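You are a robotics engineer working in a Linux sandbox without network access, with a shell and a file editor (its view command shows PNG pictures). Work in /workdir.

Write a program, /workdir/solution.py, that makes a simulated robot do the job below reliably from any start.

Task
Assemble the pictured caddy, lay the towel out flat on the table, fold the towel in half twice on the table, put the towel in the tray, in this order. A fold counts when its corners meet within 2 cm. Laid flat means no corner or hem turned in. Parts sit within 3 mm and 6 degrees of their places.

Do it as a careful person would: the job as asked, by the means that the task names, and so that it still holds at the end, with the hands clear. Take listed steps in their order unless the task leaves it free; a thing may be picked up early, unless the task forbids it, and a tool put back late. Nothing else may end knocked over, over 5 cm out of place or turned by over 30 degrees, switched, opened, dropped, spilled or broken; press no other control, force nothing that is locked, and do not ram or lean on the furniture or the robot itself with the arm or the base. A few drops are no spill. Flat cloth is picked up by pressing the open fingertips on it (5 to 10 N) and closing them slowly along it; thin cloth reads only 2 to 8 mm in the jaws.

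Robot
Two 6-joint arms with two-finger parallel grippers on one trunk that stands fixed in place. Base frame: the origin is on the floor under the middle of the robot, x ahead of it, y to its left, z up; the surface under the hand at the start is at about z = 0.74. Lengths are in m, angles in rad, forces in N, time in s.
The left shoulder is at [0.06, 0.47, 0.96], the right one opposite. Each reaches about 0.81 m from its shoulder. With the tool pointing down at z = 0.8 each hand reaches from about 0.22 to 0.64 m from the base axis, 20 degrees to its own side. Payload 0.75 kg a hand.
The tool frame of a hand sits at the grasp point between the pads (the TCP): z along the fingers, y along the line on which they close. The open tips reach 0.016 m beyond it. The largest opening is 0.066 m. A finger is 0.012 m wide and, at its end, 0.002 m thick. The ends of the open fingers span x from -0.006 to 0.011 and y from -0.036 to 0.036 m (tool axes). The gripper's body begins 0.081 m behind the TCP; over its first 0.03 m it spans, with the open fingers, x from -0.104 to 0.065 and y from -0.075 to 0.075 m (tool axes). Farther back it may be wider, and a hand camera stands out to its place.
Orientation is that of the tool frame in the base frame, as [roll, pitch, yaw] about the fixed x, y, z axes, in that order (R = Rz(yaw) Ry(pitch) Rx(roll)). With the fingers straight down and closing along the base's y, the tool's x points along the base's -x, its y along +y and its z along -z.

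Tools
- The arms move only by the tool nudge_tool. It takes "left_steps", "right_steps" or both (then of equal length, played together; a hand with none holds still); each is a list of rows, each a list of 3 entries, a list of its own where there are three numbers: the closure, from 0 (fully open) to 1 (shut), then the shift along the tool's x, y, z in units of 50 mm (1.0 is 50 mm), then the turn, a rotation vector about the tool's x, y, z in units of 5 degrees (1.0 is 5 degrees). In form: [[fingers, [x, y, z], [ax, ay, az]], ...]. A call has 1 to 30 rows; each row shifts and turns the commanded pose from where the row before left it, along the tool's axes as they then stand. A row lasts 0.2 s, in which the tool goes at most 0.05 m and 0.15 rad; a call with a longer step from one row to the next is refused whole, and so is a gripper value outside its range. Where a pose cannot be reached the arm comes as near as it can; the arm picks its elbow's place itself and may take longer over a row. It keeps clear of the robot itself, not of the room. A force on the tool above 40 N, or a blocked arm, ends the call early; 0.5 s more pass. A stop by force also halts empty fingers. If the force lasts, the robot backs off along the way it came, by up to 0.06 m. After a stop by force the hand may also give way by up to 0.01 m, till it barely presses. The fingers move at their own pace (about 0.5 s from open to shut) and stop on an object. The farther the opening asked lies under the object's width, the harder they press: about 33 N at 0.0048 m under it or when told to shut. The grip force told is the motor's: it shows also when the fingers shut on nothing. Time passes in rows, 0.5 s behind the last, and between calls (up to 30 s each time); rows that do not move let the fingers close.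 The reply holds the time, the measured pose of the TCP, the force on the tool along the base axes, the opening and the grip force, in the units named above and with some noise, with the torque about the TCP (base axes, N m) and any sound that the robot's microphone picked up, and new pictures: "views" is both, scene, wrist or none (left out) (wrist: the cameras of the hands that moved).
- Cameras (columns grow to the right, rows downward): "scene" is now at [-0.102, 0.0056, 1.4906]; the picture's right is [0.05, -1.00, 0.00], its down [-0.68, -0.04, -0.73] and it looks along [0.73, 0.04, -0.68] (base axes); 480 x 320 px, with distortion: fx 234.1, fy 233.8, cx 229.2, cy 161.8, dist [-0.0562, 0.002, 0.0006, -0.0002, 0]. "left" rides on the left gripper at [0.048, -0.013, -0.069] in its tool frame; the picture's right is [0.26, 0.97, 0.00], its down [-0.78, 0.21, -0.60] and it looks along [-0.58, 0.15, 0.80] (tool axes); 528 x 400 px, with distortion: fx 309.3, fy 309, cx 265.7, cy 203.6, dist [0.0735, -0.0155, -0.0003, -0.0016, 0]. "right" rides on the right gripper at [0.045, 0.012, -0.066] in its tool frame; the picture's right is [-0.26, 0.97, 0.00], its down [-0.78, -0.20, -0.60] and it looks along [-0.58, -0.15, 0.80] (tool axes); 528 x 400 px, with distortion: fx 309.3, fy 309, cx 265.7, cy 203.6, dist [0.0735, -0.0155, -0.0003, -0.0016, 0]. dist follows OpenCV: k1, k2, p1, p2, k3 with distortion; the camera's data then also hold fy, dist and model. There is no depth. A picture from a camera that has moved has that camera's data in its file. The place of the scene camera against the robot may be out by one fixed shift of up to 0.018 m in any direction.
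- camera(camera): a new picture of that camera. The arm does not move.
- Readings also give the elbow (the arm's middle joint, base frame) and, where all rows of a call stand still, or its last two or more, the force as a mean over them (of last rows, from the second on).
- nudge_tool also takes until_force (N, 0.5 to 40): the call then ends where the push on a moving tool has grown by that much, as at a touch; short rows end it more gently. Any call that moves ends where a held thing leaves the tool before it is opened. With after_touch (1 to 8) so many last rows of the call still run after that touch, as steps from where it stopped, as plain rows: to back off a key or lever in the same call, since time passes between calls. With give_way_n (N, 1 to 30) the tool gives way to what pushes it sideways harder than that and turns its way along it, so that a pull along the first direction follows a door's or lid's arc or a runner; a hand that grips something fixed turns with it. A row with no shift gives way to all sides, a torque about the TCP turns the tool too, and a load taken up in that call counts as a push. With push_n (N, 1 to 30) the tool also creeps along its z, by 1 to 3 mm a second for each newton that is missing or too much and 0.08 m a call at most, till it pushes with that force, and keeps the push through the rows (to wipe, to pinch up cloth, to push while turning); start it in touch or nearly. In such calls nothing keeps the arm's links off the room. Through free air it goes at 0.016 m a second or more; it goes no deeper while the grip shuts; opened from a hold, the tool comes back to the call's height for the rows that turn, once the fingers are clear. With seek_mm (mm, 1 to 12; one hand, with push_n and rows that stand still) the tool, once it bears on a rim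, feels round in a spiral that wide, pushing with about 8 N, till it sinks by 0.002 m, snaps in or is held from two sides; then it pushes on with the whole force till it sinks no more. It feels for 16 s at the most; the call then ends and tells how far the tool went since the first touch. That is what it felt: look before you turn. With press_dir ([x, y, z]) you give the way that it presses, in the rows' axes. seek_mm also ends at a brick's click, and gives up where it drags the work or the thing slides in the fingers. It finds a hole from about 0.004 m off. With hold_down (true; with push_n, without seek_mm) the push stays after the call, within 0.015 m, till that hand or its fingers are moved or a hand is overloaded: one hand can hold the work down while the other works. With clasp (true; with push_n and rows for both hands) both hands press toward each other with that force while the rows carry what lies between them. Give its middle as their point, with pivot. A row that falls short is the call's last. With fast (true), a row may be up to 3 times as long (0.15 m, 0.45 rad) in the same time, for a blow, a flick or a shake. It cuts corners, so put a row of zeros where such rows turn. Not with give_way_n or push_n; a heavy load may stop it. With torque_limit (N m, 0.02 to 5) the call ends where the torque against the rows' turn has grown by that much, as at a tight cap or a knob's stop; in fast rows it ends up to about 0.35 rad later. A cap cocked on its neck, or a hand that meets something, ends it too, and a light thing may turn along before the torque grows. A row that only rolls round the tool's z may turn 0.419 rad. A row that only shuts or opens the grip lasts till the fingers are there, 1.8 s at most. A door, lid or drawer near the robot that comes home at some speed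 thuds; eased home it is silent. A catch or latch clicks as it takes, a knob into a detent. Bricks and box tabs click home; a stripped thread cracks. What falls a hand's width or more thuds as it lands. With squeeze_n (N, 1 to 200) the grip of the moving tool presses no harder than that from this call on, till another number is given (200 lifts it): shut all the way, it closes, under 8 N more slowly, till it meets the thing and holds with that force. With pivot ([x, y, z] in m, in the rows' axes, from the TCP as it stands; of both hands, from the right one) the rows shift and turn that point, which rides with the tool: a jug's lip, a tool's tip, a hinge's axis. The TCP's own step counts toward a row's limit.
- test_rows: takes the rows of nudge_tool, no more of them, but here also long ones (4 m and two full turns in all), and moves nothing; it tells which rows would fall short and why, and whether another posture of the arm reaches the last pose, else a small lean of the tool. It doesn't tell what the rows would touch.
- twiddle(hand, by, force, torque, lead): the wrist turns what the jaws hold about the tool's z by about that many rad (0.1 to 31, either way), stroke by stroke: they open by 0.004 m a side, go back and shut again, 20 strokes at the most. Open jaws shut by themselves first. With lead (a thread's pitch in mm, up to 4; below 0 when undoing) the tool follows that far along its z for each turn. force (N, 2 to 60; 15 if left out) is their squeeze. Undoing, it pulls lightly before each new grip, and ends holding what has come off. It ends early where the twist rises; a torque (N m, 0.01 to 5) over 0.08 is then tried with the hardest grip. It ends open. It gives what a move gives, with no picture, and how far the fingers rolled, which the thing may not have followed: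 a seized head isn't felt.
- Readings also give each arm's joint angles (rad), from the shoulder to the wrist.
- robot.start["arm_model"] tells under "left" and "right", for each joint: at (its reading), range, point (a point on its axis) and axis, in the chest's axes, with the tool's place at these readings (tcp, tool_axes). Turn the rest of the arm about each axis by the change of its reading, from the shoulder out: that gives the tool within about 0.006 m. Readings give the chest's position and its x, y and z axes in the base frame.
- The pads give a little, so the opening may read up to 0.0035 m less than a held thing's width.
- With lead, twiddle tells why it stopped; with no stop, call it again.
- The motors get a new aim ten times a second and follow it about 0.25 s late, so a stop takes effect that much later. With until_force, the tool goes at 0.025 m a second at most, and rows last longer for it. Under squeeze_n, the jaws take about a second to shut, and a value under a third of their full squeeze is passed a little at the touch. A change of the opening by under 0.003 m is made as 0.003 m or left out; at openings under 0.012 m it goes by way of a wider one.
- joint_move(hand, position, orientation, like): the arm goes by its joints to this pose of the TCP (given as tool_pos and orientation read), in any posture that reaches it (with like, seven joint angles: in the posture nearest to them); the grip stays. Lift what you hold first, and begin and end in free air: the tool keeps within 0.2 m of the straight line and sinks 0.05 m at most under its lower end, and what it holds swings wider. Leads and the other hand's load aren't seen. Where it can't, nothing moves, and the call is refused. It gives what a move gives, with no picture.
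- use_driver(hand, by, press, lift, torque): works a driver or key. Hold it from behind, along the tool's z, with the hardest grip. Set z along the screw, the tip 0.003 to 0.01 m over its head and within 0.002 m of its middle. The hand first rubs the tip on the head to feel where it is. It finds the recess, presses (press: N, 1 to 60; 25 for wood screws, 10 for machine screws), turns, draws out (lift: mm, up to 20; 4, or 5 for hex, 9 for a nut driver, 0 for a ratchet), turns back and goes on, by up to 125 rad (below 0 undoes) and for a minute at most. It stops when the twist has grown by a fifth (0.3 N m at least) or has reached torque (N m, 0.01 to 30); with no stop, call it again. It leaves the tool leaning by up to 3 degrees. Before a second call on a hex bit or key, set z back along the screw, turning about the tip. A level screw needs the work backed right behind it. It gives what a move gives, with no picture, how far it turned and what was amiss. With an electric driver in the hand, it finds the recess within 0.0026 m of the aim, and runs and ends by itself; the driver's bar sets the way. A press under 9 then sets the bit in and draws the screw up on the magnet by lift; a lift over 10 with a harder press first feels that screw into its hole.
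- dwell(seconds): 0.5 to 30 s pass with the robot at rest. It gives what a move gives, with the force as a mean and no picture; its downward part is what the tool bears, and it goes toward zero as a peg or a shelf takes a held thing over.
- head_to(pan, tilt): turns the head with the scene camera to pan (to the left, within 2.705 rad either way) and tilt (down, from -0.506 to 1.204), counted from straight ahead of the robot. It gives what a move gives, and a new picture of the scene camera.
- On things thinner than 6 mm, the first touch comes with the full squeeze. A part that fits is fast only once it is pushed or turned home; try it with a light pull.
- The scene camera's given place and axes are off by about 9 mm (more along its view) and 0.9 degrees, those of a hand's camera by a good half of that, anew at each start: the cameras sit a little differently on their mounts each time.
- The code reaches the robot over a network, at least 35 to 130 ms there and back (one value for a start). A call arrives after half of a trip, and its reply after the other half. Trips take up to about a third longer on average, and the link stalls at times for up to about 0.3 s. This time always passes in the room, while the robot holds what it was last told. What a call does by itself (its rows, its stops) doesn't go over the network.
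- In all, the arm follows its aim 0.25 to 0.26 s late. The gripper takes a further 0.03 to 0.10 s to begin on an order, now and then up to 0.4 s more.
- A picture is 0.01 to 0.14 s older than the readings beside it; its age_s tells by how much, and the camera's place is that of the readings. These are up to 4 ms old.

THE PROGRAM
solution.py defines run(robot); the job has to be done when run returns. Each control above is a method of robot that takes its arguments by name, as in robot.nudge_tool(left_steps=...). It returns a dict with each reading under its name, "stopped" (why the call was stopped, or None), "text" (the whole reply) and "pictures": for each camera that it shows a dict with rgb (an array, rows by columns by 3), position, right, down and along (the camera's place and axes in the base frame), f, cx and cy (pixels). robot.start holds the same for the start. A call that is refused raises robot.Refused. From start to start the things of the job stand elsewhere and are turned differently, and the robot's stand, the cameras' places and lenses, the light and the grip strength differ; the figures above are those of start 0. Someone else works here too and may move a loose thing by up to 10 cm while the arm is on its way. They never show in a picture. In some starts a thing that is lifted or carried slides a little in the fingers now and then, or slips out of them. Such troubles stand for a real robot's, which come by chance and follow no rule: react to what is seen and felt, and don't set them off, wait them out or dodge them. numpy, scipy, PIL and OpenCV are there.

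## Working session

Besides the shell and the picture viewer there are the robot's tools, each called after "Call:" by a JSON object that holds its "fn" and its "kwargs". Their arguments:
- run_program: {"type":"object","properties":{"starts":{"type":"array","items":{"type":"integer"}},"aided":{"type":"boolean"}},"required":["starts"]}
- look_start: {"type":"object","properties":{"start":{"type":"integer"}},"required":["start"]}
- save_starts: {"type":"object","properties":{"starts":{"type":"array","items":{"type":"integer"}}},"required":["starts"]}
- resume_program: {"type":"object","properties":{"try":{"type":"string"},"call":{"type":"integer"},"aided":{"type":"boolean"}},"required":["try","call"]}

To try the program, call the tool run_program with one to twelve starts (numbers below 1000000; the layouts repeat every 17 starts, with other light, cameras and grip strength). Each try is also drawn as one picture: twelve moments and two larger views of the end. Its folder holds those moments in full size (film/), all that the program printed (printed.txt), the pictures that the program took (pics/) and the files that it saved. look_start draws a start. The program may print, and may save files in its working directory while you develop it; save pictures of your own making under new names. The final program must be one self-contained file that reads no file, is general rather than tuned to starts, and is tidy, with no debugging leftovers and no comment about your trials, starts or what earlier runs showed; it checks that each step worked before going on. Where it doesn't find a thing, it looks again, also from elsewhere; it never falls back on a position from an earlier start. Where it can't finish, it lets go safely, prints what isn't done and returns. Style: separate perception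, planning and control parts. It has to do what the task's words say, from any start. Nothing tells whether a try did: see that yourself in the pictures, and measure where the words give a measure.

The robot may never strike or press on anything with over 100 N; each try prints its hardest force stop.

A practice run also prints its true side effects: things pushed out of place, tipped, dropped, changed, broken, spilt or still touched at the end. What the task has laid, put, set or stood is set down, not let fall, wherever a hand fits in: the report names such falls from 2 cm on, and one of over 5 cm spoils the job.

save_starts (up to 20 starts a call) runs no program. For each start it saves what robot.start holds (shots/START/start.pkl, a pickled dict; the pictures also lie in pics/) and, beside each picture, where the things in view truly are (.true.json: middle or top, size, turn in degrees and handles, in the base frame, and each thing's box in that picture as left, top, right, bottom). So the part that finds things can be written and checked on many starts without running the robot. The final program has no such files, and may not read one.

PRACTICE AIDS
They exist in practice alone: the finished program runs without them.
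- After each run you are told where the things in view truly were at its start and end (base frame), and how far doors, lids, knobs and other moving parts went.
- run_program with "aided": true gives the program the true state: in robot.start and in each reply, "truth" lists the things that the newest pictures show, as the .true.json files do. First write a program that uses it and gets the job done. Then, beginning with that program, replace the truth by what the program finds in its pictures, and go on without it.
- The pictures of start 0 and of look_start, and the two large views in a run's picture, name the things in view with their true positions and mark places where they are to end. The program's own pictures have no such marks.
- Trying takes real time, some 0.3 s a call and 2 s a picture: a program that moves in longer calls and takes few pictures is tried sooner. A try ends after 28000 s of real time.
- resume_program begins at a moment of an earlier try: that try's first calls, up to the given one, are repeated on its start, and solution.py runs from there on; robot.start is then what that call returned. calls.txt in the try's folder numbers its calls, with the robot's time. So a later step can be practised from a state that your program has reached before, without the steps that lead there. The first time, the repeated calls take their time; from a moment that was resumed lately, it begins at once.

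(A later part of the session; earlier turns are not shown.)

```bash
cd /workdir; cat src/54_towel*
```

```text
# ======================================================================================
# The task: the towel
# ======================================================================================

ATTEMPTS = 5   # the most times that the towel is laid flat
ROUNDS = 30    # and the most moves that are spent on it each time
FLIPS = 3      # how often it is turned over for the sake of a corner's tip
CREEP = 1.09   # how much farther than the cloth the fingers go that slide it
HANG = 0.31    # how far the towel hangs down from a long hem
PACKET_YAW = 0.25  # how the folded towel is turned for both hands to draw it into the tray

# The yaws of the left and the right hand on a side, by the way that their cameras face. A hand is
# slimmer on its camera's side: it can lean farther that way, and come nearer to the other hand.
OUTWARD, RIGHTWARD = (-np.pi / 2, np.pi / 2), (np.pi / 2, np.pi / 2)

# How a side is taken: the bites in the order in which they are tried, the way that the cameras face,
# how far from its ends the left and the right hand take it, and how far they lean away from each other.
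Grip = collections.namedtuple("Grip", "bites facing insets leans")
HEM_GRIP = Grip((WIDE_BITE, WIDE_BITE, SMALL_BITE, PLEAT), OUTWARD, (0.03, 0.03), (0, 0))
SHEET_GRIP = Grip((SMALL_BITE, WIDE_BITE, WIDE_BITE), OUTWARD, (0.016, 0.016), (0, 0))
STRIP_GRIP = Grip((TWO_EDGES,) * 3, RIGHTWARD, (0.015, 0.028), (0, 0.55))
PACKET_GRIP = Grip((TWO_FOLDS,) * 3, RIGHTWARD, (0.03, 0.02), (0, 0.55))


class TowelHands:
    """The ways in which the two hands look at the towel, take it, carry it and let it go."""

    def __init__(self, place):
        self.place, self.rig = place, place.rig
        self.arms = self.left, self.right = place.rig.left, place.rig.right
        self.lane = Lane(place.near_edge, place.left_edge, place.tray)
        self.grip = HEM_GRIP

    @property
    def span(self):
        return length(self.left.tips - self.right.tips)

    def outline(self):
        return Outline([self.rig.look()], self.lane.chart, self.place)

    def survey(self):
        """Takes the arms out of the way and looks at the towel and the tray."""
        self.place.rest(*self.arms)
        view = self.rig.look()
        self.place.follow_tray(view)
        self.lane = Lane(self.place.near_edge, self.place.left_edge, self.place.tray)
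        return Outline([view], self.lane.chart, self.place)

    def close_up(self, view, place):
        return Outline([view], Chart(place - 0.12, place + 0.12, 0.001), self.place)

    def look_closely(self, poses):
        """Outlines that some hands see from just behind their poses."""
        motions = [arm.plan().swing(backed_off(arm.model, tool, 0.12), 0.25, opening=OPENING) for arm, tool in poses.items()]
        return [self.close_up(view, fingertips(tool)) for view, tool in zip(self.rig.play(*motions, look=True), poses.values())]

    def look_down(self, arm, places):
        """Close views of some places on the table."""
        views = []
        for place in places:
            joints = viewing(arm.model, arm.camera.pose(), point(place, TABLE), arm.joints)
            views += self.rig.play(arm.plan().swing(joints, 0.25, opening=OPENING), look=True)
        return views

    def edge_pinch(self, arm, outline, lines, swerve, bite, **limits):
        """The pose for a bite at the cloth's edge, about along one of some lines: (cost, place on
        the cloth, heading into it)."""
        options = []
        for cost, inner, inward in lines:
            for more, way in swerves(inward, swerve):
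                fingers = outline.border(inner, way) + np.outer([bite.outer, bite.outer + bite.opening], heading(way)[:2])
                if self.place.bare(fingers, 0.018).all():
                    options.append((cost + more, fingers.mean(0), way))
        return pinch_pose(arm.model, options, TABLE + 0.0007, bite.tilt, bite.sweep, **limits)

    def side_pinch(self, arm, outline, corners, bite, far=False):
        """The pose for a bite at this arm's end of the near or far side, between its left and its right corner."""
        index, yaw, grip = self.arms.index(arm), bearing(corners[0] - corners[1]) - np.pi / 2, self.grip
        inner = corners[index] + 0.017 * heading(yaw + np.pi * far)[:2] + grip.insets[index] * unit(corners[1 - index] - corners[index])
        return self.edge_pinch(arm, outline, [(0, inner, yaw + np.pi * far)], 0.6, bite,
                               like=yaw + grip.facing[index], least_lean=grip.leans[index] or -0.75)

    def slide_corner(self, arm, corner):
        """Slides the near corner that an arm cannot take toward a place where it can."""
        ahead, across = self.lane.local(corner)
        widest, inward = (self.lane.width - 0.035, -0.035) if arm is self.left else (max(across - 0.03, 0.0), 0.035)
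        shift = np.clip([np.clip(ahead, 0.045, 0.07) - ahead, np.clip(across, 0.0, widest) - across], -0.07, 0.07)
        path = [self.lane.at(*([ahead + 0.035, across + inward] + share * shift), 0.003) for share in np.linspace(0, 1, 5)]
        drag(self.rig, {self.left: path}, {self.left: pointing_down(-0.6)})

    def take_near_side(self, outline, grip):
        """Takes the near side of the towel, once both its corners lie where they can be taken."""
        self.grip = grip
        for _ in range(4):
            corners = Hem(outline, self.lane.yaw).corners
            awkward = [(arm, corner) for arm, corner in zip(self.arms, corners)
                       if self.lane.local(corner)[0] < 0.014 or not feasible(self.side_pinch, arm, outline, corners, grip.bites[0])]
            if not awkward:
                return self.take_side(outline, corners)
            self.slide_corner(*awkward[0])
            outline = self.survey()
        raise Failure("the towel's near side did not come within reach")

    def take_side(self, outline, corners, far=False):
        """Pinches up a side of the towel at both its corners. Returns where the corners lay, and
        how long a flap each hand has taken."""
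        outlines, yaw = dict.fromkeys(self.arms, outline), bearing(corners[0] - corners[1]) - np.pi / 2
        corners, flaps, outward = corners.copy(), np.zeros(2), yaw if far else yaw + np.pi
        for bite in self.grip.bites:
            arms = [arm for arm in self.arms if not arm.holds]
            outlines.update(zip(arms, self.look_closely({arm: self.side_pinch(arm, outlines[arm], corners, bite, far) for arm in arms})))
            for index in map(self.arms.index, arms):
                corners[index] = outlines[self.arms[index]].corner(corners[index], outward, yaw + np.pi * (0.5 - index))
                flaps[index] = bite.flap
            pinch(self.rig, {arm: self.side_pinch(arm, outlines[arm], corners, bite, far) for arm in arms}, bite)
            missed = [arm for arm in arms if arm.width < bite.thinnest or bite.sweep and left_out(arm.look(), outward, self.place)]
            if not missed:
                return corners, flaps
            smooth_out(self.rig, missed, heading(outward)) if any(arm.holds for arm in missed) else release(self.rig, missed)
        raise Failure("a side of the towel could not be pinched up")

    def along(self, stations, middle, span):
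        """Places for both hands at stations (ahead, height) of the lane."""
        return [[self.lane.at(ahead, middle + side * span / 2, height) for side in (1, -1)] for ahead, height in stations]

    def landing(self, pair):
        """The rotations with which the hands set a side down on a pair of places, with level fingertips."""
        yaws, rotations = bearing(pair[0] - pair[1]) - np.pi / 2 + np.array(self.grip.facing), {}
        for arm, place, yaw, lean in zip(self.arms, pair, yaws, self.grip.leans):
            ways = [(cost, place, way) for cost, way in swerves(yaw + np.pi / 2, 0.7)]
            rotations[arm] = pinch_pose(arm.model, ways, place[2], like=yaw, least_lean=lean or -0.75)[:3, :3]
        return rotations

    def carry_both(self, pairs, speed=0.15, given=None, **options):
        """Carries a side of the towel through pairs of places for the left and the right hand. The
        hands' rotations at some of them may be given, by their index."""
        routes, rotations = dict(zip(self.arms, zip(*pairs))), {}
        for arm, facing, lean in zip(self.arms, self.grip.facing, self.grip.leans):
            yaws = [bearing(a - b) - np.pi / 2 + facing for a, b in pairs]
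            rotations[arm] = [pointing_down(yaw, lean, yaw) for yaw in yaws]
            for index, both in (given or {}).items():
                rotations[arm][index] = both[arm]
        return carry(self.rig, routes, speed, rotations, **options)

    def set_down(self, pairs, speed, outward):
        """Carries a side of the towel down to the last pair of places and leaves it there."""
        self.carry_both(pairs, speed, {-1: self.landing(pairs[-1])})
        smooth_out(self.rig, self.arms, outward)

    def leaning(self, pair):
        """The rotations with which the hands reach a pair of places."""
        yaw = bearing(pair[0] - pair[1]) - np.pi / 2
        return {arm: arm.model.tool(arm.plan().reach(place, pointing_down(yaw + facing)))[:3, :3]
                for arm, place, facing in zip(self.arms, pair, self.grip.facing)}

    def farthest(self, across, height):
        """How far ahead in the lane the right hand gets."""
        rotation = pointing_down(self.lane.yaw + np.pi / 2)
        return next((ahead for ahead in np.arange(0.34, 0.1, -0.005)
                     if at_ease(self.right.model, self.lane.at(ahead, across, height), rotation)), 0.1)

    def lay_down(self, arm):
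        """Trails what hangs from one hand onto the lane, so that its tail lies near the robot."""
        stations = ((0.07, 0.2, 0.47), (0.36, 0.26, 0.03)) if arm is self.left else ((0.06, 0.03, 0.55), (0.08, 0.09, 0.05))
        carry(self.rig, {arm: [point(arm.tips, TABLE + stations[0][2])] + [self.lane.at(*station) for station in stations]})
        release(self.rig, [arm], OPENING)

    def withdraw(self, arms):
        """Opens some hands where they are and takes them away."""
        for arm in arms:
            with contextlib.suppress(Failure):
                release(self.rig, [arm], OPENING)
        with contextlib.suppress(Failure):
            self.place.rest(*arms)

    def let_go(self):
        """Lowers whatever the hands hold onto the free table and takes them away."""
        aloft = [arm for arm in self.arms if arm.holds and arm.tips[2] > TABLE + 0.05]
        self.withdraw([arm for arm in self.arms if arm not in aloft and (arm.opening < OPENING or arm.tips[2] < TABLE + 0.1)])
        with contextlib.suppress(Failure):
            if len(aloft) == 2:
                self.carry_both(self.along([(0.08, 0.36), (0.2, 0.04)], min(self.span / 2 + 0.02, 0.22), min(self.span, 0.4)))
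            elif aloft:
                self.lay_down(aloft[0])
        self.withdraw([arm for arm in aloft if arm.opening < OPENING])


class Spreading(TowelHands):
    """Takes the towel from a heap to lying flat, with a long hem near the robot."""

    def __init__(self, place):
        super().__init__(place)
        self.gentle = True  # whether tips are taken by a flank, which spares them a crease but is less sure

    def tip_pinch(self, arm, tip, outline, bite=SMALL_BITE):
        """The pose for a bite at a tip. Of its flanks, the one that leads to what the other hand holds is the better."""
        if not self.gentle:
            return self.edge_pinch(arm, outline, [(0, tip.inside(0.024), tip.inward)], 1.5, bite)
        other, lines = self.arms[1 - self.arms.index(arm)], []
        for flank in tip.flanks:
            inward = bearing(flank) + np.pi / 2 * np.sign(wrap(tip.inward - bearing(flank)))
            cost = -other.holds * flank @ unit(other.tips[:2] - tip.place)
            lines.append((cost, tip.place + 0.04 * flank + 0.017 * heading(inward)[:2], inward))
        return self.edge_pinch(arm, outline, lines, 0.6, bite)

    def take_tip(self, arm, tip, outline):
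        """Pinches up a tip of the towel."""
        for bite in (WIDE_BITE if self.gentle else SMALL_BITE, WIDE_BITE, WIDE_BITE, PLEAT):
            outline, = self.look_closely({arm: self.tip_pinch(arm, tip, outline)})
            tip = outline.tip_toward(tip.inward + np.pi, tip.place, 0.05)
            pinch(self.rig, {arm: self.tip_pinch(arm, tip, outline, bite)}, bite)
            if arm.holds:
                return
        raise Failure("a tip of the towel could not be pinched up")

    def fetch(self, outline):
        """Pinches the towel up wherever a hand gets at it, and lays it down in the lane."""
        places = outline.chart.xy[shrunk(outline.mask, 9)][::20]
        places = places[self.place.bare(places, 0.04) | self.place.in_tray(places, 0.04)]
        for arm in self.arms:
            for place in sorted(places, key=lambda place: length(place - arm.model.shoulder[:2, 3]))[:12]:
                ways = [(0, place, way) for way in (0, np.pi / 2)]
                if feasible(pinch_pose, arm.model, ways, level := TABLE + 0.001 + 0.004 * self.place.in_tray(place)):
                    tool = pinch_pose(arm.model, ways, level)
                    self.rig.play(arm.plan().goto(shifted(tool, 0.04 * UP)))
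                    pinch(self.rig, {arm: tool}, PLEAT)
                    return self.lay_down(arm)
        raise Failure("the towel is out of reach")

    def free_corner(self, outline):
        """The tip that looks most like a corner of the towel, and the outline that shows it. If
        the towel is spread out, its near corners are the ones to trust."""
        middle, views = point(outline.contour.mean(0), TABLE), [self.rig.look()]
        with contextlib.suppress(Failure):
            views += self.place.survey(self.left, [middle], middle + [-0.1, -0.05, 0.36], middle + [0.03, 0.08, 0.42], 2)
        outline, spread = Outline(views, self.lane.chart, self.place), outline.area > 0.55 * TOWEL_LENGTH * TOWEL_WIDTH
        tips = sorted(outline.tips(0.04, 2.6), key=lambda tip: abs(tip.angle - np.pi / 2) + 150 * tip.roughness
                      - 15 * length(tip.place - middle[:2]) + 6 * spread * tip.place[0])
        for tip in tips:
            if feasible(self.tip_pinch, self.left, tip, outline):
                return tip, outline
        raise Failure("the towel shows no tip to take it by")

    def trail(self, start, run):
        """Hangs the towel from the left hand and trails it over the table from a place. Returns its
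        tail and the outline that shows it."""
        arm, way = self.left, heading(0.25)
        rotation = pointing_down(bearing(way) - np.pi / 2)
        carry(self.rig, {arm: [arm.tips + 0.12 * UP]}, 0.2, {arm: [arm.tool[:3, :3]]})
        self.rig.play(arm.plan().swing(arm.plan().reach(self.lane.at(0.1, 0.2, 0.58), rotation), 0.25).wait(2))
        carry(self.rig, {arm: [start + 0.58 * UP]}, 0.12, {arm: [rotation]})
< truncated lines 252-340 >
...[1] < -5 or length(self.left.tips - widest) < 0.01:
                break
        return max(span, self.span - 0.006)

    def turn_hem_in(self, span):
        """Lays the hanging towel down so that its free hem lies near the robot."""
        middle = TOWEL_LENGTH / 2
        far = min(0.26, self.farthest(middle - span / 2, 0.05))
        self.carry_both(self.along([(0.04, HANG + 0.06)], middle, span), 0.2)
        self.carry_both(self.along([(0.05, HANG + 0.01), (0.13, 0.25), (far, 0.14), (far, 0.05)], middle, span))
        release(self.rig, self.arms)

    def fling_flat(self, span):
        """Swings the hanging towel out, lands its free hem far away and draws it flat toward the robot."""
        middle, height = TOWEL_LENGTH / 2, HANG + 0.03
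        end = min(0.325, *(self.farthest(middle - span / 2, height + rise) for rise in (0.03, -0.17)))
        stroke = self.along([(end - 0.23, height), (end - 0.13, height)] + [(end, height + rise) for rise in (0, 0.03, -0.05, -0.17)], middle, span)
        leaning = {0: self.leaning(stroke[1])}
        self.carry_both(stroke[:1], 0.12, leaning)
        self.carry_both(stroke, given=leaning, rows=(4, 1, 1, 1, 1, 1), fast=True)
        self.set_down(self.along([(0.095, 0.035), (0.07, 0.005)], middle, span), 0.17, -heading(self.lane.yaw))

    def iron_corner(self, place, inward):
        """Turns the tip of a corner back out if it is turned in. Tells whether it then lies flat."""
        for stroked in (False, True):
            view, = self.look_down(self.left, [place + 0.025 * heading(inward)[:2]])
            place, missing = self.close_up(view, place).dog_ear(place, inward)
            if missing < 0.008 or stroked:
                break
            ways = [(cost, place + 0.018 * heading(way)[:2], way) for cost, way in swerves(inward, 0.5)]
            for arm in [arm for arm in self.arms if feasible(pinch_pose, arm.model, ways)][:1]:
                self.place.rest(*(other for other in self.arms if other is not arm))
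                iron(self.rig, arm, pinch_pose(arm.model, ways, TABLE + 0.001, -0.04), -heading(inward), 0.04)
                self.place.rest(self.right)
        return missing < 0.008

    def iron_corners(self, sheet):
        """Tells whether all corners could be made to lie flat."""
        inwards = unit(np.roll(sheet.corners, 1, 0) - sheet.corners) + unit(np.roll(sheet.corners, -1, 0) - sheet.corners)
        return all([self.iron_corner(sheet.corners[index], bearing(inwards[index])) for index in (1, 2, 3, 0)])

    def lay_flat(self, anew=False):
        """Works on the towel till it lies flat; returns its outline. A fling smooths all but the hem
        that is held, so a faulty near hem is first turned away from the robot. That also turns the
        towel over, and so brings up a corner's tip that lies under it."""
        moves, mishaps, flips = [], 0, 0
        for _ in range(ROUNDS):
            try:
                outline = self.survey()
                if flat := outline.area > 0.9 * TOWEL_LENGTH * TOWEL_WIDTH and Sheet(outline).flat:
                    if self.iron_corners(Sheet(outline)) or flips == FLIPS:
                        return self.survey()
                    anew, moves, flips, outline = False, [], flips + 1, self.survey()
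                hem = Hem(outline, self.lane.yaw)
                spread = outline.area > (0.33 if hem.neat else 0.45) * TOWEL_LENGTH * TOWEL_WIDTH and 0.36 < hem.length < 0.51
                stuck = moves.count("turn") >= (2 if hem.length < 0.43 else 3) and not hem.neat or len(moves) == 7
                if mishaps % 4 == 3 or self.place.in_tray(outline.contour).mean() > 0.3:
                    self.fetch(outline)
                elif anew or not spread or mishaps > 1 or stuck:
                    anew, moves = False, []
                    self.take_diagonal(*self.free_corner(outline))
                    self.take_long_hem()
                    self.gentle = False
                    self.turn_hem_in(self.hang(False))
                else:
                    moves.append("fling" if hem.neat and not flat and moves[-2:] != ["fling"] * 2 else "turn")
                    self.take_near_side(outline, HEM_GRIP)
                    (self.fling_flat if moves[-1] == "fling" else self.turn_hem_in)(self.hang(hem.neat))
                mishaps = 0
            except Failure as failure:
                report(failure)
                self.let_go()
                self.gentle, mishaps = False, mishaps + 1
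        raise Failure("the towel could not be laid flat")


class Folding(TowelHands):
    """Folds the flat towel twice and puts it in the tray."""

    def fold(self, outline, half, grip, level):
        """Lays the near side on the far one. Lifting the near side first draws the far one to where
        the right hand reaches it."""
        corners, flaps = self.take_near_side(outline, grip)
        tips, width = np.array([arm.tips[:2] for arm in self.arms]), length(corners[0] - corners[1])
        insets = (tips - corners) @ unit(corners[0] - corners[1])
        middle, span = self.lane.local(tips.mean(0))[1], self.span - 0.002
        far = min(0.035 + half, self.farthest(middle - span / 2 + 0.01, 0.007))
        hands, lift = far - half - 0.02, 1.4 * half - max(flaps.mean(), 0.018)
        self.carry_both(self.along([(hands, 0.4 * lift)], middle, span))
        for _ in range(4):
            self.carry_both(self.along([(hands, lift), (hands, half - 0.04), (far - 0.12, 0.075)], middle, span))
            views = self.carry_both(self.along([(far - 0.085, 0.04)], middle, span), 0.12, look=True)
            guesses = np.array(self.along([(far, 0)], middle - insets.mean(), width)[0])[:, :2]
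            if pairs := self.fold_end(views, guesses, insets, flaps, level):
                return self.set_down(pairs, 0.1, unit(np.cross(pairs[-1][0] - pairs[-1][1], UP)))
            lift, middle = lift + 0.02, max(middle - 0.015, width / 2 - 0.015)
        raise Failure("the towel's far side did not come within reach")

    def fold_end(self, views, guesses, insets, flaps, level):
        """The last pairs of places of a fold, from what the hands see ahead of them; None if they are not within reach."""
        outlines = []
        for view, arm in zip(views, self.arms):
            with contextlib.suppress(Failure):
                outlines.append(Outline([view], Chart(arm.tips + [0.025, -0.16, 0], arm.tips + [0.17, 0.16, 0], 0.001), self.place))
        with contextlib.suppress(Failure):
            goals = far_corners(outlines, guesses, self.lane.yaw)
            across = unit(goals[0] - goals[1])
            ahead = np.array([across[1], -across[0]])
            goals += np.outer(insets, across) - np.outer(flaps, ahead)
            pairs = [[point(goal - back * ahead, level + height) for goal in goals] for back, height in ((0.025, 0.025), (0.0, 0.005))]
            if self.landing(pairs[-1]) and self.landing(np.add(pairs[-1], point(0.6 * WIPE * ahead, 0))):
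                return pairs
        return None

    def fold_sheet(self, sheet):
        self.fold(sheet.outline, TOWEL_WIDTH / 2, SHEET_GRIP, TABLE + 0.002)

    def fold_strip(self, sheet):
        self.fold(sheet.outline, TOWEL_LENGTH / 2, STRIP_GRIP, TABLE + 0.005)

    def turn_round(self, spots, goal, angle, rotations, parting=0.0):
        """Turns the towel on the table by an angle, with the hands pressed on two spots of it. The
        right hand goes straight to its goal; the left one keeps the cloth taut by parting from it."""
        start, shares = point(spots[1], TABLE), np.linspace(0, 1, 6 + round(12 * abs(angle)))
        rights = [start + share * (goal - start) + 0.004 * UP for share in shares]
        levers = [(1 + share * parting) * rot_z(share * angle) @ point(spots[0] - spots[1], 0) for share in shares]
        drag(self.rig, {self.left: np.add(rights, levers), self.right: rights}, dict(zip(self.arms, rotations)))

    def turn_strip(self, sheet):
        """Turns the once folded towel lengthwise. It ends as far ahead as the left hand can take
        its far end, and as far left as the right hand can fold it."""
        border = next((across for across in np.arange(0.16, 0.0, -0.01) if self.farthest(across + 0.04, 0.007) > 0.255), 0.0)
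        rotation = pointing_down(-0.6)
        for _ in range(3):
            spots = sheet.corners.mean(0) + np.array([[0.155, 0.025], [-0.19, -0.035]]) @ rot_z(-sheet.axis)[:2, :2]
            angle = CREEP * (self.lane.yaw - sheet.axis)
            for ahead in np.arange(0.09, 0.04, -0.005):
                goal = self.lane.at(ahead, border + 0.047)
                if at_ease(self.left.model, goal + rot_z(angle) @ point(spots[0] - spots[1], 0), rotation, 0.59):
                    break
            self.turn_round(spots, goal, angle, (rotation, pointing_down(1.3)))
            sheet = Sheet(self.survey())
            near = np.array([self.lane.local(corner) for corner in sheet.corners[:2]])
            if sheet.outline.area < 0.42 * TOWEL_LENGTH * TOWEL_WIDTH:
                raise Failure("the folded towel has crumpled")
            if abs(sheet.axis - self.lane.yaw) < 0.11 and near[:, 0].min() > 0.016 and abs(near[1, 1] - border) < 0.03:
                break
        return sheet

    def packet_place(self):
        """The farthest place to the left at which the right hand can take the twice folded towel by its right side."""
        yaw = self.lane.yaw + PACKET_YAW
        for across in np.arange(0.4, 0.1, -0.01):
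            middle = self.lane.at(max(0.145, 0.41 - self.lane.frame[0, 3]), across)
            ways = [(cost, middle + rot_z(yaw) @ [-0.085, -0.055, 0], way) for cost, way in swerves(yaw + np.pi / 2, 0.3)]
            if feasible(pinch_pose, self.right.model, ways, TABLE, TWO_FOLDS.tilt, TWO_FOLDS.sweep, yaw):
                break
        return middle

    def turn_packet(self, sheet):
        """Turns the twice folded towel till the side that the first fold has closed lies toward the tray."""
        yaw, goal = sheet.axis + np.pi, self.packet_place()
        for _ in range(4):
            middle, angle = sheet.corners.mean(0), self.lane.yaw + PACKET_YAW - yaw
            if abs(angle) < 0.15 and length(goal[:2] - middle) < 0.02:
                break
            way, strokes = 0.65 - 0.6 * angle, 2 if angle < -1.9 else 1
            lever, angle = heading(way) * 0.055 / max(abs(np.sin(way - sheet.axis)), 0.625), angle / strokes
            end = goal if strokes == 1 else self.lane.at(0.15, max(self.lane.local(middle)[1], 0.115))
            self.turn_round([middle + lever[:2], middle - lever[:2]], end - rot_z(CREEP * angle) @ lever, CREEP * angle,
                            (pointing_down(1.3, -0.25, 1.3), pointing_down(1.3, 0.55, 1.3)), 0.06)
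            sheet = Sheet(self.survey())
            yaw += angle + wrap(sheet.axis - yaw - angle, np.pi)
        return sheet

    def move_tray(self, goal, tolerance):
        """Slides the tray to a pose. The right hand grips its right wall in line with its middle."""
        for _ in range(2):
            tray, yaw = self.place.tray, bearing(goal[:3, 0])
            shift = own_places(tray, goal[:3, 3])
            if length(shift) < tolerance and abs(tray.yaw - yaw) < 10 * tolerance:
                return
            wall = [np.clip(-0.12 * np.tan(np.pi / 2 - bearing(shift)), -0.06, 0.06), 0.0015 - TRAY_SIZE[1] / 2, 0.016]
            start, rotation = apply(tray.pose(), wall), pointing_down(tray.yaw)
            above = self.right.plan().reach(start + 0.16 * UP, rotation)
            self.rig.play(self.right.plan().swing(above, 0.25, opening=0.028).carry(start + 0.03 * UP, 4, rotation).carry(start, 3, rotation))
            self.rig.grip([self.right], 0.0, 2)
            with contextlib.suppress(Failure):
                if self.right.holds:
                    carry(self.rig, {self.right: [apply(goal, wall)]}, 0.08, {self.right: [pointing_down(yaw)]})
                    self.place.tray = Body(TRAY, goal)
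            self.rig.grip([self.right], 0.02, 1)
            shift_hands(self.rig, [self.right], 0.16 * UP)
            self.survey()

    def beside(self, sheet):
        """The pose for the tray just right of the folded towel."""
        middle, rotation = sheet.corners.mean(0), rot_z(sheet.axis)
        distance = ((middle - sheet.outline.contour) @ rotation[:2, 1]).max() + 0.03 + TRAY_SIZE[1] / 2
        return pose(rotation, point(middle, TABLE) - [0, distance / np.cos(sheet.axis), 0])

    def put_in_tray(self, sheet):
        """Takes the folded towel by its closed side and draws it over the tray's left wall."""
        self.grip = PACKET_GRIP
        self.take_side(sheet.outline, sheet.corners[[2, 1]], far=True)
        tray = self.place.tray.pose()
        start = apply(inverse(tray), (self.left.tips + self.right.tips) / 2)
        offsets = np.outer([1, -1], [self.span / 2 - 0.001, 0, 0])

        def pair(across, height):
            return apply(tray, offsets + [np.interp(across, [0.03, start[1]], [-0.005, start[0]]), across, height])

        last = next((across for across in np.arange(-0.05, 0.0, 0.005)
                     if at_ease(self.left.model, pair(across, 0.016)[0], pointing_down(PACKET_YAW), 0.597)), 0.0)
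        stations = (start[1] - 0.005, 0.03), (0.125, 0.05), (0.08, 0.05), (0.02, 0.03), (last, 0.016)
        self.carry_both([pair(*station) for station in stations], 0.06)
        smooth_out(self.rig, self.arms, -tray[:3, 1])

    def advance(self, sheet, step, size):
        """Makes a step till the towel lies with a new size, as long as it keeps its old one otherwise."""
        for _ in range(3):
            try:
                step(sheet)
            except Failure as failure:
                report(failure)
                self.let_go()
            before, sheet = sheet, Sheet(self.survey())
            if sheet.measures(*size):
                return sheet
            if not sheet.measures(*before.sides[:2]):
                break
        raise Failure("the towel does not lie as it should")

    def fold_twice(self, outline):
        """Returns the sheet of the folded towel."""
        long, short = TOWEL_LENGTH, TOWEL_WIDTH / 2
        sheet = self.turn_strip(self.advance(Sheet(outline), self.fold_sheet, (long, short)))
        return self.advance(sheet, self.fold_strip, (short, long / 2))

    def stow(self, sheet):
        """Puts the folded towel in the tray, which is slid nearer for that, and back again."""
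        sheet = self.turn_packet(sheet)
        home = self.place.tray.pose()
        try:
            self.move_tray(self.beside(sheet), 0.012)
            self.put_in_tray(Sheet(self.survey()))
        except Failure as failure:
            report(failure)
            self.withdraw(self.arms)
        self.survey()
        self.move_tray(home, 0.025)
        if not self.place.in_tray(self.survey().contour, -0.005).all():
            raise Failure("the towel does not lie in the tray")
```

```bash
cd /workdir; cat src/24_cloth*; sed -n 252,340p src/54_towel*
```

```text
# ======================================================================================
# Perception: the towel
# ======================================================================================

CLOTH = TABLE + 0.002  # height of flat cloth
TOWEL_LENGTH, TOWEL_WIDTH = 0.468, 0.33


def redness(view):
    """Above 0 on the towel's red checks, however the light is tinted."""
    return view.tones[..., 0] - view.tones[..., 1] * WHITE[0] / WHITE[1] - 0.14


def clothness(view, chart, bare):
    """0 on the wood, 1 on the towel, whose red and white checks are both bluer than the wood.
    Both levels are taken from where the view shows the bare cells of a chart."""
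    blue = view.tones[..., 1] / WHITE[1]
    levels, count = chart.merge([view], [blue], CLOTH)
    seen, checks = bare & (count > 0), shrunk(chart.merge([view], [redness(view)], CLOTH)[0] > 0, 1)
    cloth = levels[seen & ~checks & grown(checks & seen, round(0.008 / chart.cell))]
    cloth = max(np.median(cloth), 0.65) if len(cloth) else 1.0
    wood = levels[seen & (levels < cloth - 0.4)]
    wood = np.median(wood) if len(wood) else cloth - 0.8
    return np.clip((blue - wood) / (cloth - wood), 0, 1)


def fit_line(points):
    """A point on the best line through the points, its direction and their scatter round it."""
    middle = points.mean(0)
    _, spread, axes = np.linalg.svd(points - middle, full_matrices=False)
    return middle, axes[0] * np.sign(axes[0] @ (points[-1] - points[0])), spread[1] / np.sqrt(len(points))


def crossing(first, second):
    """Where two lines, each a point and a direction, meet."""
    steps = np.linalg.lstsq(np.column_stack([first[1], -second[1]]), second[0] - first[0], rcond=None)[0]
    return first[0] + steps[0] * first[1]


class Tip:
    """A point of the towel's outline, with the heading from it into the cloth and the directions
    of its two flanks."""

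    def __init__(self, contour, index, reach):
        sides = [contour[(index + way * np.arange(reach // 6, reach)) % len(contour)] for way in (1, -1)]
        lines = [fit_line(side) for side in sides]
        self.place = contour[index]
        self.bluntness = length(crossing(*lines) - self.place)
        if self.bluntness < 0.006:
            self.place = crossing(*lines)
        self.inward = bearing(lines[0][1] + lines[1][1])
        self.angle = float(np.arccos(np.clip(lines[0][1] @ lines[1][1], -1, 1)))
        self.roughness = max(line[2] for line in lines)
        self.flanks = [line[1] for line in lines]

    def inside(self, depth):
        return self.place + depth * heading(self.inward)[:2]


class Outline:
    """The towel's outline on a chart of the table, as far as the views show it."""

    STEP = 0.001  # distance between the points of the contour

    def __init__(self, views, chart, table):
        """`table` tells which places lie on the table, and at which of them it is bare."""
        top, bare = table.covers(chart.xy), table.bare(chart.xy)
        for eye in map(View.eye, views):
            bare &= ~table.in_tray(chart.xy + (eye[:2] - chart.xy) * TRAY_SIZE[2] / (eye[2] - TABLE), -0.004)
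        share, count = chart.merge(views, [clothness(view, chart, bare) for view in views], CLOTH, least=True)
        self.red = chart.merge(views, [redness(view) for view in views], CLOTH)[0]
        self.chart, self.known = chart, (count > 0) & bare
        checks = shrunk(self.red > 0, 1) & top
        red = grown(checks, round(0.054 / chart.cell))
        beyond_sheen = grown(shrunk(share > 0.78, round(0.002 / chart.cell)), round(0.006 / chart.cell))
        cloth = np.where(self.known, red, shrunk(red, round(0.05 / chart.cell))) & top & beyond_sheen & (share > 0.5)
        cloth |= grown(checks, 1) & grown(cloth, round(0.012 / chart.cell)) & top
        found, labels = cv2.connectedComponents(np.uint8(cloth))
        red_areas = np.bincount(labels[self.red > 0], minlength=found + 1)[1:] * chart.cell**2
        if red_areas.max() < 0.0001:
            raise Failure("the towel is not in view")
        self.mask = labels == 1 + red_areas.argmax()
        border = max(cv2.findContours(np.uint8(self.mask), cv2.RETR_EXTERNAL, cv2.CHAIN_APPROX_NONE)[0], key=len)
        border = gaussian_filter1d(np.float32(chart.places(border[:, 0])), 1.0, axis=0, mode="wrap")
        self.area = cv2.contourArea(border)
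        closed = np.vstack([border, border[:1]])
        run = np.r_[0, np.cumsum(np.linalg.norm(np.diff(closed, axis=0), axis=1))]
        self.contour = np.stack([np.interp(np.arange(0, run[-1], self.STEP), run, c) for c in closed.T], -1)
        self.sure = lookup(shrunk(np.pad(self.known, 1), 2)[1:-1, 1:-1], chart.cells(self.contour))

    def tip_at(self, index, reach=0.035):
        return Tip(self.contour, index, round(reach / self.STEP))

    def tips(self, reach=0.035, widest=2.2):
        """The points at which the outline turns outward through less than the angle `widest`."""
        count, steps = len(self.contour), round(reach / self.STEP)
        ahead, behind = (unit(np.roll(self.contour, way * steps * 2 // 3, 0) - self.contour) for way in (-1, 1))
        angles = np.arccos(np.clip((ahead * behind).sum(1), -1, 1))
        convex = lookup(self.mask, self.chart.cells(self.contour + unit(ahead + behind) * reach / 4))
        angles[~convex] = np.pi
        sharpest = angles == minimum_filter1d(angles, steps, mode="wrap")
        sure = minimum_filter1d(self.sure, steps, mode="wrap")
        return [self.tip_at(i, reach) for i in range(count) if sharpest[i] and sure[i] and angles[i] < widest]

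    def tip_toward(self, outward, near=None, within=0.06):
        """The point of the outline that lies farthest along a heading, of those near a place."""
        usable = np.ones(len(self.contour), bool)
        if near is not None:
            usable = self.sure & (np.linalg.norm(self.contour - near[:2], axis=1) < within)
        if not usable.any():
            raise Failure("the towel is not where it was seen")
        return self.tip_at(np.where(usable, self.contour @ heading(outward)[:2], -np.inf).argmax(), 0.04)

    def border(self, inner, inward):
        """Where the line through a place with the heading `inward` comes onto the cloth."""
        places = inner[:2] + np.arange(0.02, -0.07, -self.STEP / 2)[:, None] * heading(inward)[:2]
        covered = np.flatnonzero(lookup(self.mask, self.chart.cells(places)))
        return places[covered[-1]] if len(covered) else inner[:2]

    def edge_points(self, middle, outward, half_length, within=0.035):
        """Points of the edge that faces `outward` and passes near `middle`, over `half_length` to either side."""
        ahead, across = heading(outward)[:2], heading(outward + np.pi / 2)[:2]
        offsets = self.contour - middle[:2]
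        close, points = np.abs(offsets @ ahead) < within, []
        for station in np.arange(-half_length, half_length, 0.003):
            column = np.flatnonzero(close & (np.abs(offsets @ across - station) < 0.0015))
            if len(column) and self.sure[index := column[(offsets[column] @ ahead).argmax()]]:
                points.append(self.contour[index])
        return points

    def corner(self, near, outward, sideways):
        """Where the two edges that face these headings would meet if the corner lay quite flat."""
        first, second = heading(outward)[:2], heading(sideways)[:2]
        tip = self.tip_toward(bearing(first + second), near).place
        with contextlib.suppress(Failure):
            corner = crossing(fit_edge(self.edge_points(tip - 0.05 * second, outward, 0.03)),
                              fit_edge(self.edge_points(tip - 0.045 * first, sideways, 0.025)))
            if length(corner - tip) < 0.025:
                return corner
        return tip

    def dog_ear(self, near, inward):
        """Where a corner would lie if it were flat, and how far short of that the cloth ends."""
        corner = self.corner(near, inward + 0.75 * np.pi, inward - 0.75 * np.pi)
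        offsets = self.contour - corner
        return corner, (offsets @ heading(inward)[:2]).min(where=np.linalg.norm(offsets, axis=1) < 0.06, initial=0.06)

    def stripes(self, region, angle):
        """How clearly the checks in a region run along and across a heading."""
        inner = np.float32(shrunk(self.mask, 3))
        red = self.red - cv2.GaussianBlur(self.red * inner, (0, 0), 10) / (cv2.GaussianBlur(inner, (0, 0), 10) + 1e-3)
        region, energy = np.float32(region) * inner, 0.0
        for way in (angle, angle + np.pi / 2):
            kernel, step = np.zeros((35, 35), np.float32), np.round(17 * heading(way)[1::-1]).astype(int)
            cv2.line(kernel, 17 - step, 17 + step, 1)
            along, share = (cv2.filter2D(image, -1, kernel / kernel.sum()) for image in (red * region, region))
            energy += (along[share > 0.9]**2).sum() / ((share > 0.9).sum() + 1)
        return energy


def fit_edge(points):
    """The line through most of the points."""
    if len(points := np.array(points)) < 8:
        raise Failure("an edge of the towel is hidden")
    line = fit_line(points)
    for _ in range(3):
        distances = np.abs((points - line[0]) @ [line[1][1], -line[1][0]])
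        line = fit_line(points[distances <= max(np.percentile(distances, 70), 0.002)])
    return line


def far_corners(outlines, guesses, yaw):
    """The left and right end of the edge that faces a heading, from outlines that show parts of it.
    One of the ends may be hidden."""
    ahead, width = heading(yaw)[:2], length(guesses[0] - guesses[1])

    def edge(*where):
        return fit_edge([place for outline in outlines for place in outline.edge_points(*where, 0.05)])

    leftward, spots = unit(guesses[0] - guesses[1]), []
    for side, guess in zip((1, -1), guesses):
        with contextlib.suppress(Failure):
            spots.append(edge(guess - side * 0.045 * leftward, yaw, 0.035))
    if not spots:
        raise Failure("the towel's far side is hidden")
    leftward = unit(spots[0][0] - spots[1][0]) if len(spots) == 2 else unit(leftward + spots[0][1] * np.sign(spots[0][1] @ leftward))
    far_side, middles = (spots[0][0], leftward), []
    for side, guess in zip((1, -1), guesses):
        with contextlib.suppress(Failure):
            beside = edge(crossing(far_side, (guess, ahead)) - 0.04 * ahead, yaw + side * np.pi / 2, 0.028)[0]
            middles.append(far_side[0] + ((beside - far_side[0]) @ leftward - side * width / 2) * leftward)
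    if not middles:
        raise Failure("the towel's far corners are hidden")
    return np.mean(middles, 0) + np.outer([1, -1], leftward) * width / 2


def left_out(view, outward, table):
    """Whether a hand's picture shows cloth on the table just behind the finger on the side of a heading."""
    tool = view.tool()
    tips, outward, across = fingertips(tool), np.sign(tool[:3, 1] @ heading(outward)) * unit(tool[:2, 1]), unit(tool[:2, 0])
    places = [[point(tips[:2] + out * outward + side * across, CLOTH + 0.002) for out in np.arange(0.006, 0.0125, 0.002)]
              for side in np.arange(-0.004, 0.005, 0.002)]
    chart, pixels = Chart(tips - 0.12, tips + 0.12, 0.002), view.project(np.array(places))
    cloth = sample(np.float32(clothness(view, chart, table.bare(chart.xy))), pixels) > 0.5
    return (cloth & lookup(view.clear, pixels)).mean() > 0.35


class Sheet:
    """The towel seen as a quadrangle. Its corners are in the order near left, near right, far
    right, far left; `axis` is the heading of its longer sides, and `flaw` the farthest that the
    outline lies from the quadrangle's sides."""

    def __init__(self, outline):
        contour = outline.contour
        box = cv2.boxPoints(cv2.minAreaRect(np.float32(contour))).astype(float)
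        box = np.array(sorted(box, key=lambda corner: (bearing(corner - box.mean(0)) - np.pi / 2) % (2 * np.pi)))
        sides = unit(np.roll(box, -1, 0) - box)
        self.tips = [outline.tip_toward(bearing(outward)) for outward in np.roll(sides, 1, 0) - sides]
        self.corners = np.array([outline.corner(tip.place, bearing(before), bearing(-after))
                                 for tip, before, after in zip(self.tips, np.roll(sides, 1, 0), sides)])
        self.sides = np.linalg.norm(np.roll(self.corners, -1, 0) - self.corners, axis=1)
        self.yaw = bearing(self.corners[[0, 3]].mean(0) - self.corners[[1, 2]].mean(0)) - np.pi / 2
        self.axis = self.yaw + np.pi / 2 * (self.sides[::2].sum() > self.sides[1::2].sum())
        polygon = np.float32(self.corners * 1000)
        self.flaw = max(abs(cv2.pointPolygonTest(polygon, tuple(p * 1000), True)) for p in contour[::4]) / 1000
        self.outline = outline

    def measures(self, across, ahead, tolerance=0.028):
        """Whether it is a rectangle of about this size."""
        return np.abs(self.sides - [across, ahead] * 2).max() < tolerance and self.flaw < tolerance

    @property
    def flat(self):
        """Whether it is the whole towel, with no hem and no more than the tip of a corner turned in."""
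        return (self.measures(TOWEL_LENGTH, TOWEL_WIDTH, 0.019) and (self.sides > [TOWEL_LENGTH - 0.013, TOWEL_WIDTH - 0.013] * 2).all()
                and all(abs(tip.angle - np.pi / 2) < 0.6 and tip.bluntness < 0.02 for tip in self.tips))


class Hem:
    """The near side of a towel that is spread out somehow: its left and right corner, and how far
    it strays from a straight line between them."""

    def __init__(self, outline, yaw):
        self.tips = [outline.tip_toward(yaw + side * 2.4) for side in (1, -1)]
        self.corners = np.array([tip.place for tip in self.tips])
        self.length = length(self.corners[0] - self.corners[1])
        across = unit(self.corners[0] - self.corners[1])
        stations, depths = ((outline.contour - self.corners[1]) @ way for way in (across, [across[1], -across[0]]))
        samples = np.arange(0.015, max(self.length - 0.01, 0.06), 0.01)
        edge = [depths.min(where=np.abs(stations - station) < 0.005, initial=0.5) for station in samples]
        self.waviness = float(np.ptp(edge - np.polyval(np.polyfit(samples, edge, 2), samples)))

    @property
    def neat(self):
        return (abs(self.length - TOWEL_LENGTH) < 0.03 and self.waviness < 0.015
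                and all(abs(tip.angle - np.pi / 2) < 0.55 for tip in self.tips))


def uppermost_peak(outline, left, right):
    """Whether of two peaks of a towel that lies doubled along its diagonal the left one belongs
    to the upper layer: where the layers overlap, the checks then run along its hem."""
    way = np.sign(np.cos(left.inward))
    hems = left.inward - way * left.angle / 2, right.inward + way * right.angle / 2
    notch = crossing((left.place, heading(hems[0])[:2]), (right.place, heading(hems[1])[:2]))
    offsets = outline.chart.xy - notch
    overlap = ((offsets @ heading(hems[0] + way * np.pi / 2)[:2] > 0) & (offsets @ heading(hems[1] - way * np.pi / 2)[:2] > 0)
               & (np.linalg.norm(offsets, axis=2) < 0.16))
    return outline.stripes(overlap, hems[0]) > outline.stripes(overlap, hems[1])
        stations = np.array([(0.04, 0.54), (0.19, 0.42), (run, 0.35)]) - [0, 0.025 * self.gentle]
        carry(self.rig, {arm: [start + ahead * way + height * UP for ahead, height in stations]})
        outline = self.outline()
        return outline.tip_toward(bearing(-way)), outline

    def take_tail(self):
        """Takes the tail of the towel with the right hand, unless it hangs too short for the left
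        hand to hold a corner. Tells whether it did."""
        across, run = 0.05, 0.34
        for _ in range(4):
            tail, outline = self.trail(self.lane.at(0.01, across), run)
            if length(tail.place - self.left.tips[:2]) < run - 0.12:
                return False
            with contextlib.suppress(Failure):
                self.take_tip(self.right, tail, outline)
                return True
            if self.right.tips[2] < TABLE + 0.2:
                self.withdraw([self.right])
            miss = np.clip([0.07, 0.06] - self.lane.local(tail.place), -0.04, 0.06)
            run, across = run + miss[0], across + miss[1]
        raise Failure("the towel's tail did not come within reach")

    def take_diagonal(self, tip, outline):
        """Takes one corner with the left hand and the opposite one with the right. The lowest
        point of a hanging towel is always a corner."""
        for _ in range(3):
            self.take_tip(self.left, tip, outline)
            if self.take_tail():
                return
            self.lay_down(self.left)
            self.gentle, outline = False, self.survey()
            tip = outline.tip_toward(self.lane.yaw + np.pi)
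        raise Failure("no corner of the towel was caught")

    def lay_diagonal(self, middle):
        """Lays the towel down doubled along its diagonal, so that its other two corners lie out as
        peaks. Returns the outline."""
        span, height = 0.47, 0.09
        far = min(0.28, self.farthest(middle - span / 2, height) - 0.03)
        self.carry_both(self.along([(0.12, 0.3), (0.0, 0.31), (0.1, 0.25), (far - 0.07, 0.17), (far, height)], middle, span))
        outline = self.outline()
        lack = 0.035 - self.lane.local(outline.tip_toward(self.lane.yaw + np.pi).place)[0]
        if lack > 0.01:
            self.carry_both(self.along([(far, height + 1.3 * lack), (far, height)], middle, span))
            outline = self.outline()
        return outline

    def upper_peak(self, outline):
        """Of the peaks of the doubled towel, the one that no cloth lies on."""
        hands = self.lane.local((self.left.tips + self.right.tips) / 2)
        sharp = outline.tips(0.07, 2.2)
        blunt = [tip for tip in outline.tips(0.14, 2.3) if all(length(tip.place - other.place) > 0.07 for other in sharp)]
        peaks = [tip for tip in sharp + blunt if np.cos(tip.inward - self.lane.yaw) > 0.4
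                 and self.lane.local(tip.place)[0] < hands[0] - 0.07 and abs(self.lane.local(tip.place)[1] - hands[1]) < 0.21]
        peaks = sorted(sorted(peaks, key=lambda tip: tip.place[0])[:2], key=lambda tip: -tip.place[1])
        if not peaks:
            raise Failure("the towel did not open along its diagonal")
        return peaks[0 if len(peaks) == 1 or uppermost_peak(outline, *peaks) else 1]

    def take_long_hem(self):
        """From the diagonal to a long hem: the hand that is nearer to the upper peak lets go and takes that."""
        self.carry_both([[self.lane.at(0.2, 0.33, 0.4), self.lane.at(0.06, -0.01, 0.26)]], 0.2)
        middle = np.clip(0.25 - self.lane.frame[1, 3], 0.15, 0.2)
        for shift in (0.0, 0.04):
            outline = self.lay_diagonal(middle - shift)
            hem = Hem(outline, self.lane.yaw)
            if hem.length > 0.42 and self.lane.local(hem.corners.mean(0))[0] < 0.13:
                return
            peak = self.upper_peak(outline)
            arm = min(self.arms, key=lambda arm: length(arm.tips[:2] - peak.place))
            if feasible(self.tip_pinch, arm, peak, outline):
                ahead, across = self.lane.local(arm.tips)
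                carry(self.rig, {arm: [self.lane.at(ahead - 0.04, np.clip(across, 0.0, 0.41), 0.03)]})
                release(self.rig, [arm])
                return self.take_tip(arm, peak, outline)
        raise Failure("the towel's upper peak did not come within reach")

    def hang(self, taut):
        """Lifts the towel by the hem that is held. Unless that was taut when it was taken, the hands
        part till it is. Returns the span at which to carry it."""
        span = self.span - 0.003 if taut else min(self.span, 0.38)
        above = self.along([(0.12, HANG + 0.04)], TOWEL_LENGTH / 2, span)[0]
        lifted = [point(arm.tips + 0.3 * (place - arm.tips), TABLE + 0.16) for arm, place in zip(self.arms, above)]
        self.carry_both([lifted, above], 0.2)
        widest = self.lane.at(0.12, TOWEL_LENGTH / 2 - span / 2 + TOWEL_LENGTH - 0.03, HANG + 0.04)
        for _ in range(0 if taut else 3):
            with contextlib.suppress(Stopped):
                carry(self.rig, {self.left: [widest]}, 0.025, {self.left: [self.left.tool[:3, :3]]}, until_force=12)
            if self.left.read("ft_force")[1] < -5 or length(self.left.tips - widest) < 0.01:
```

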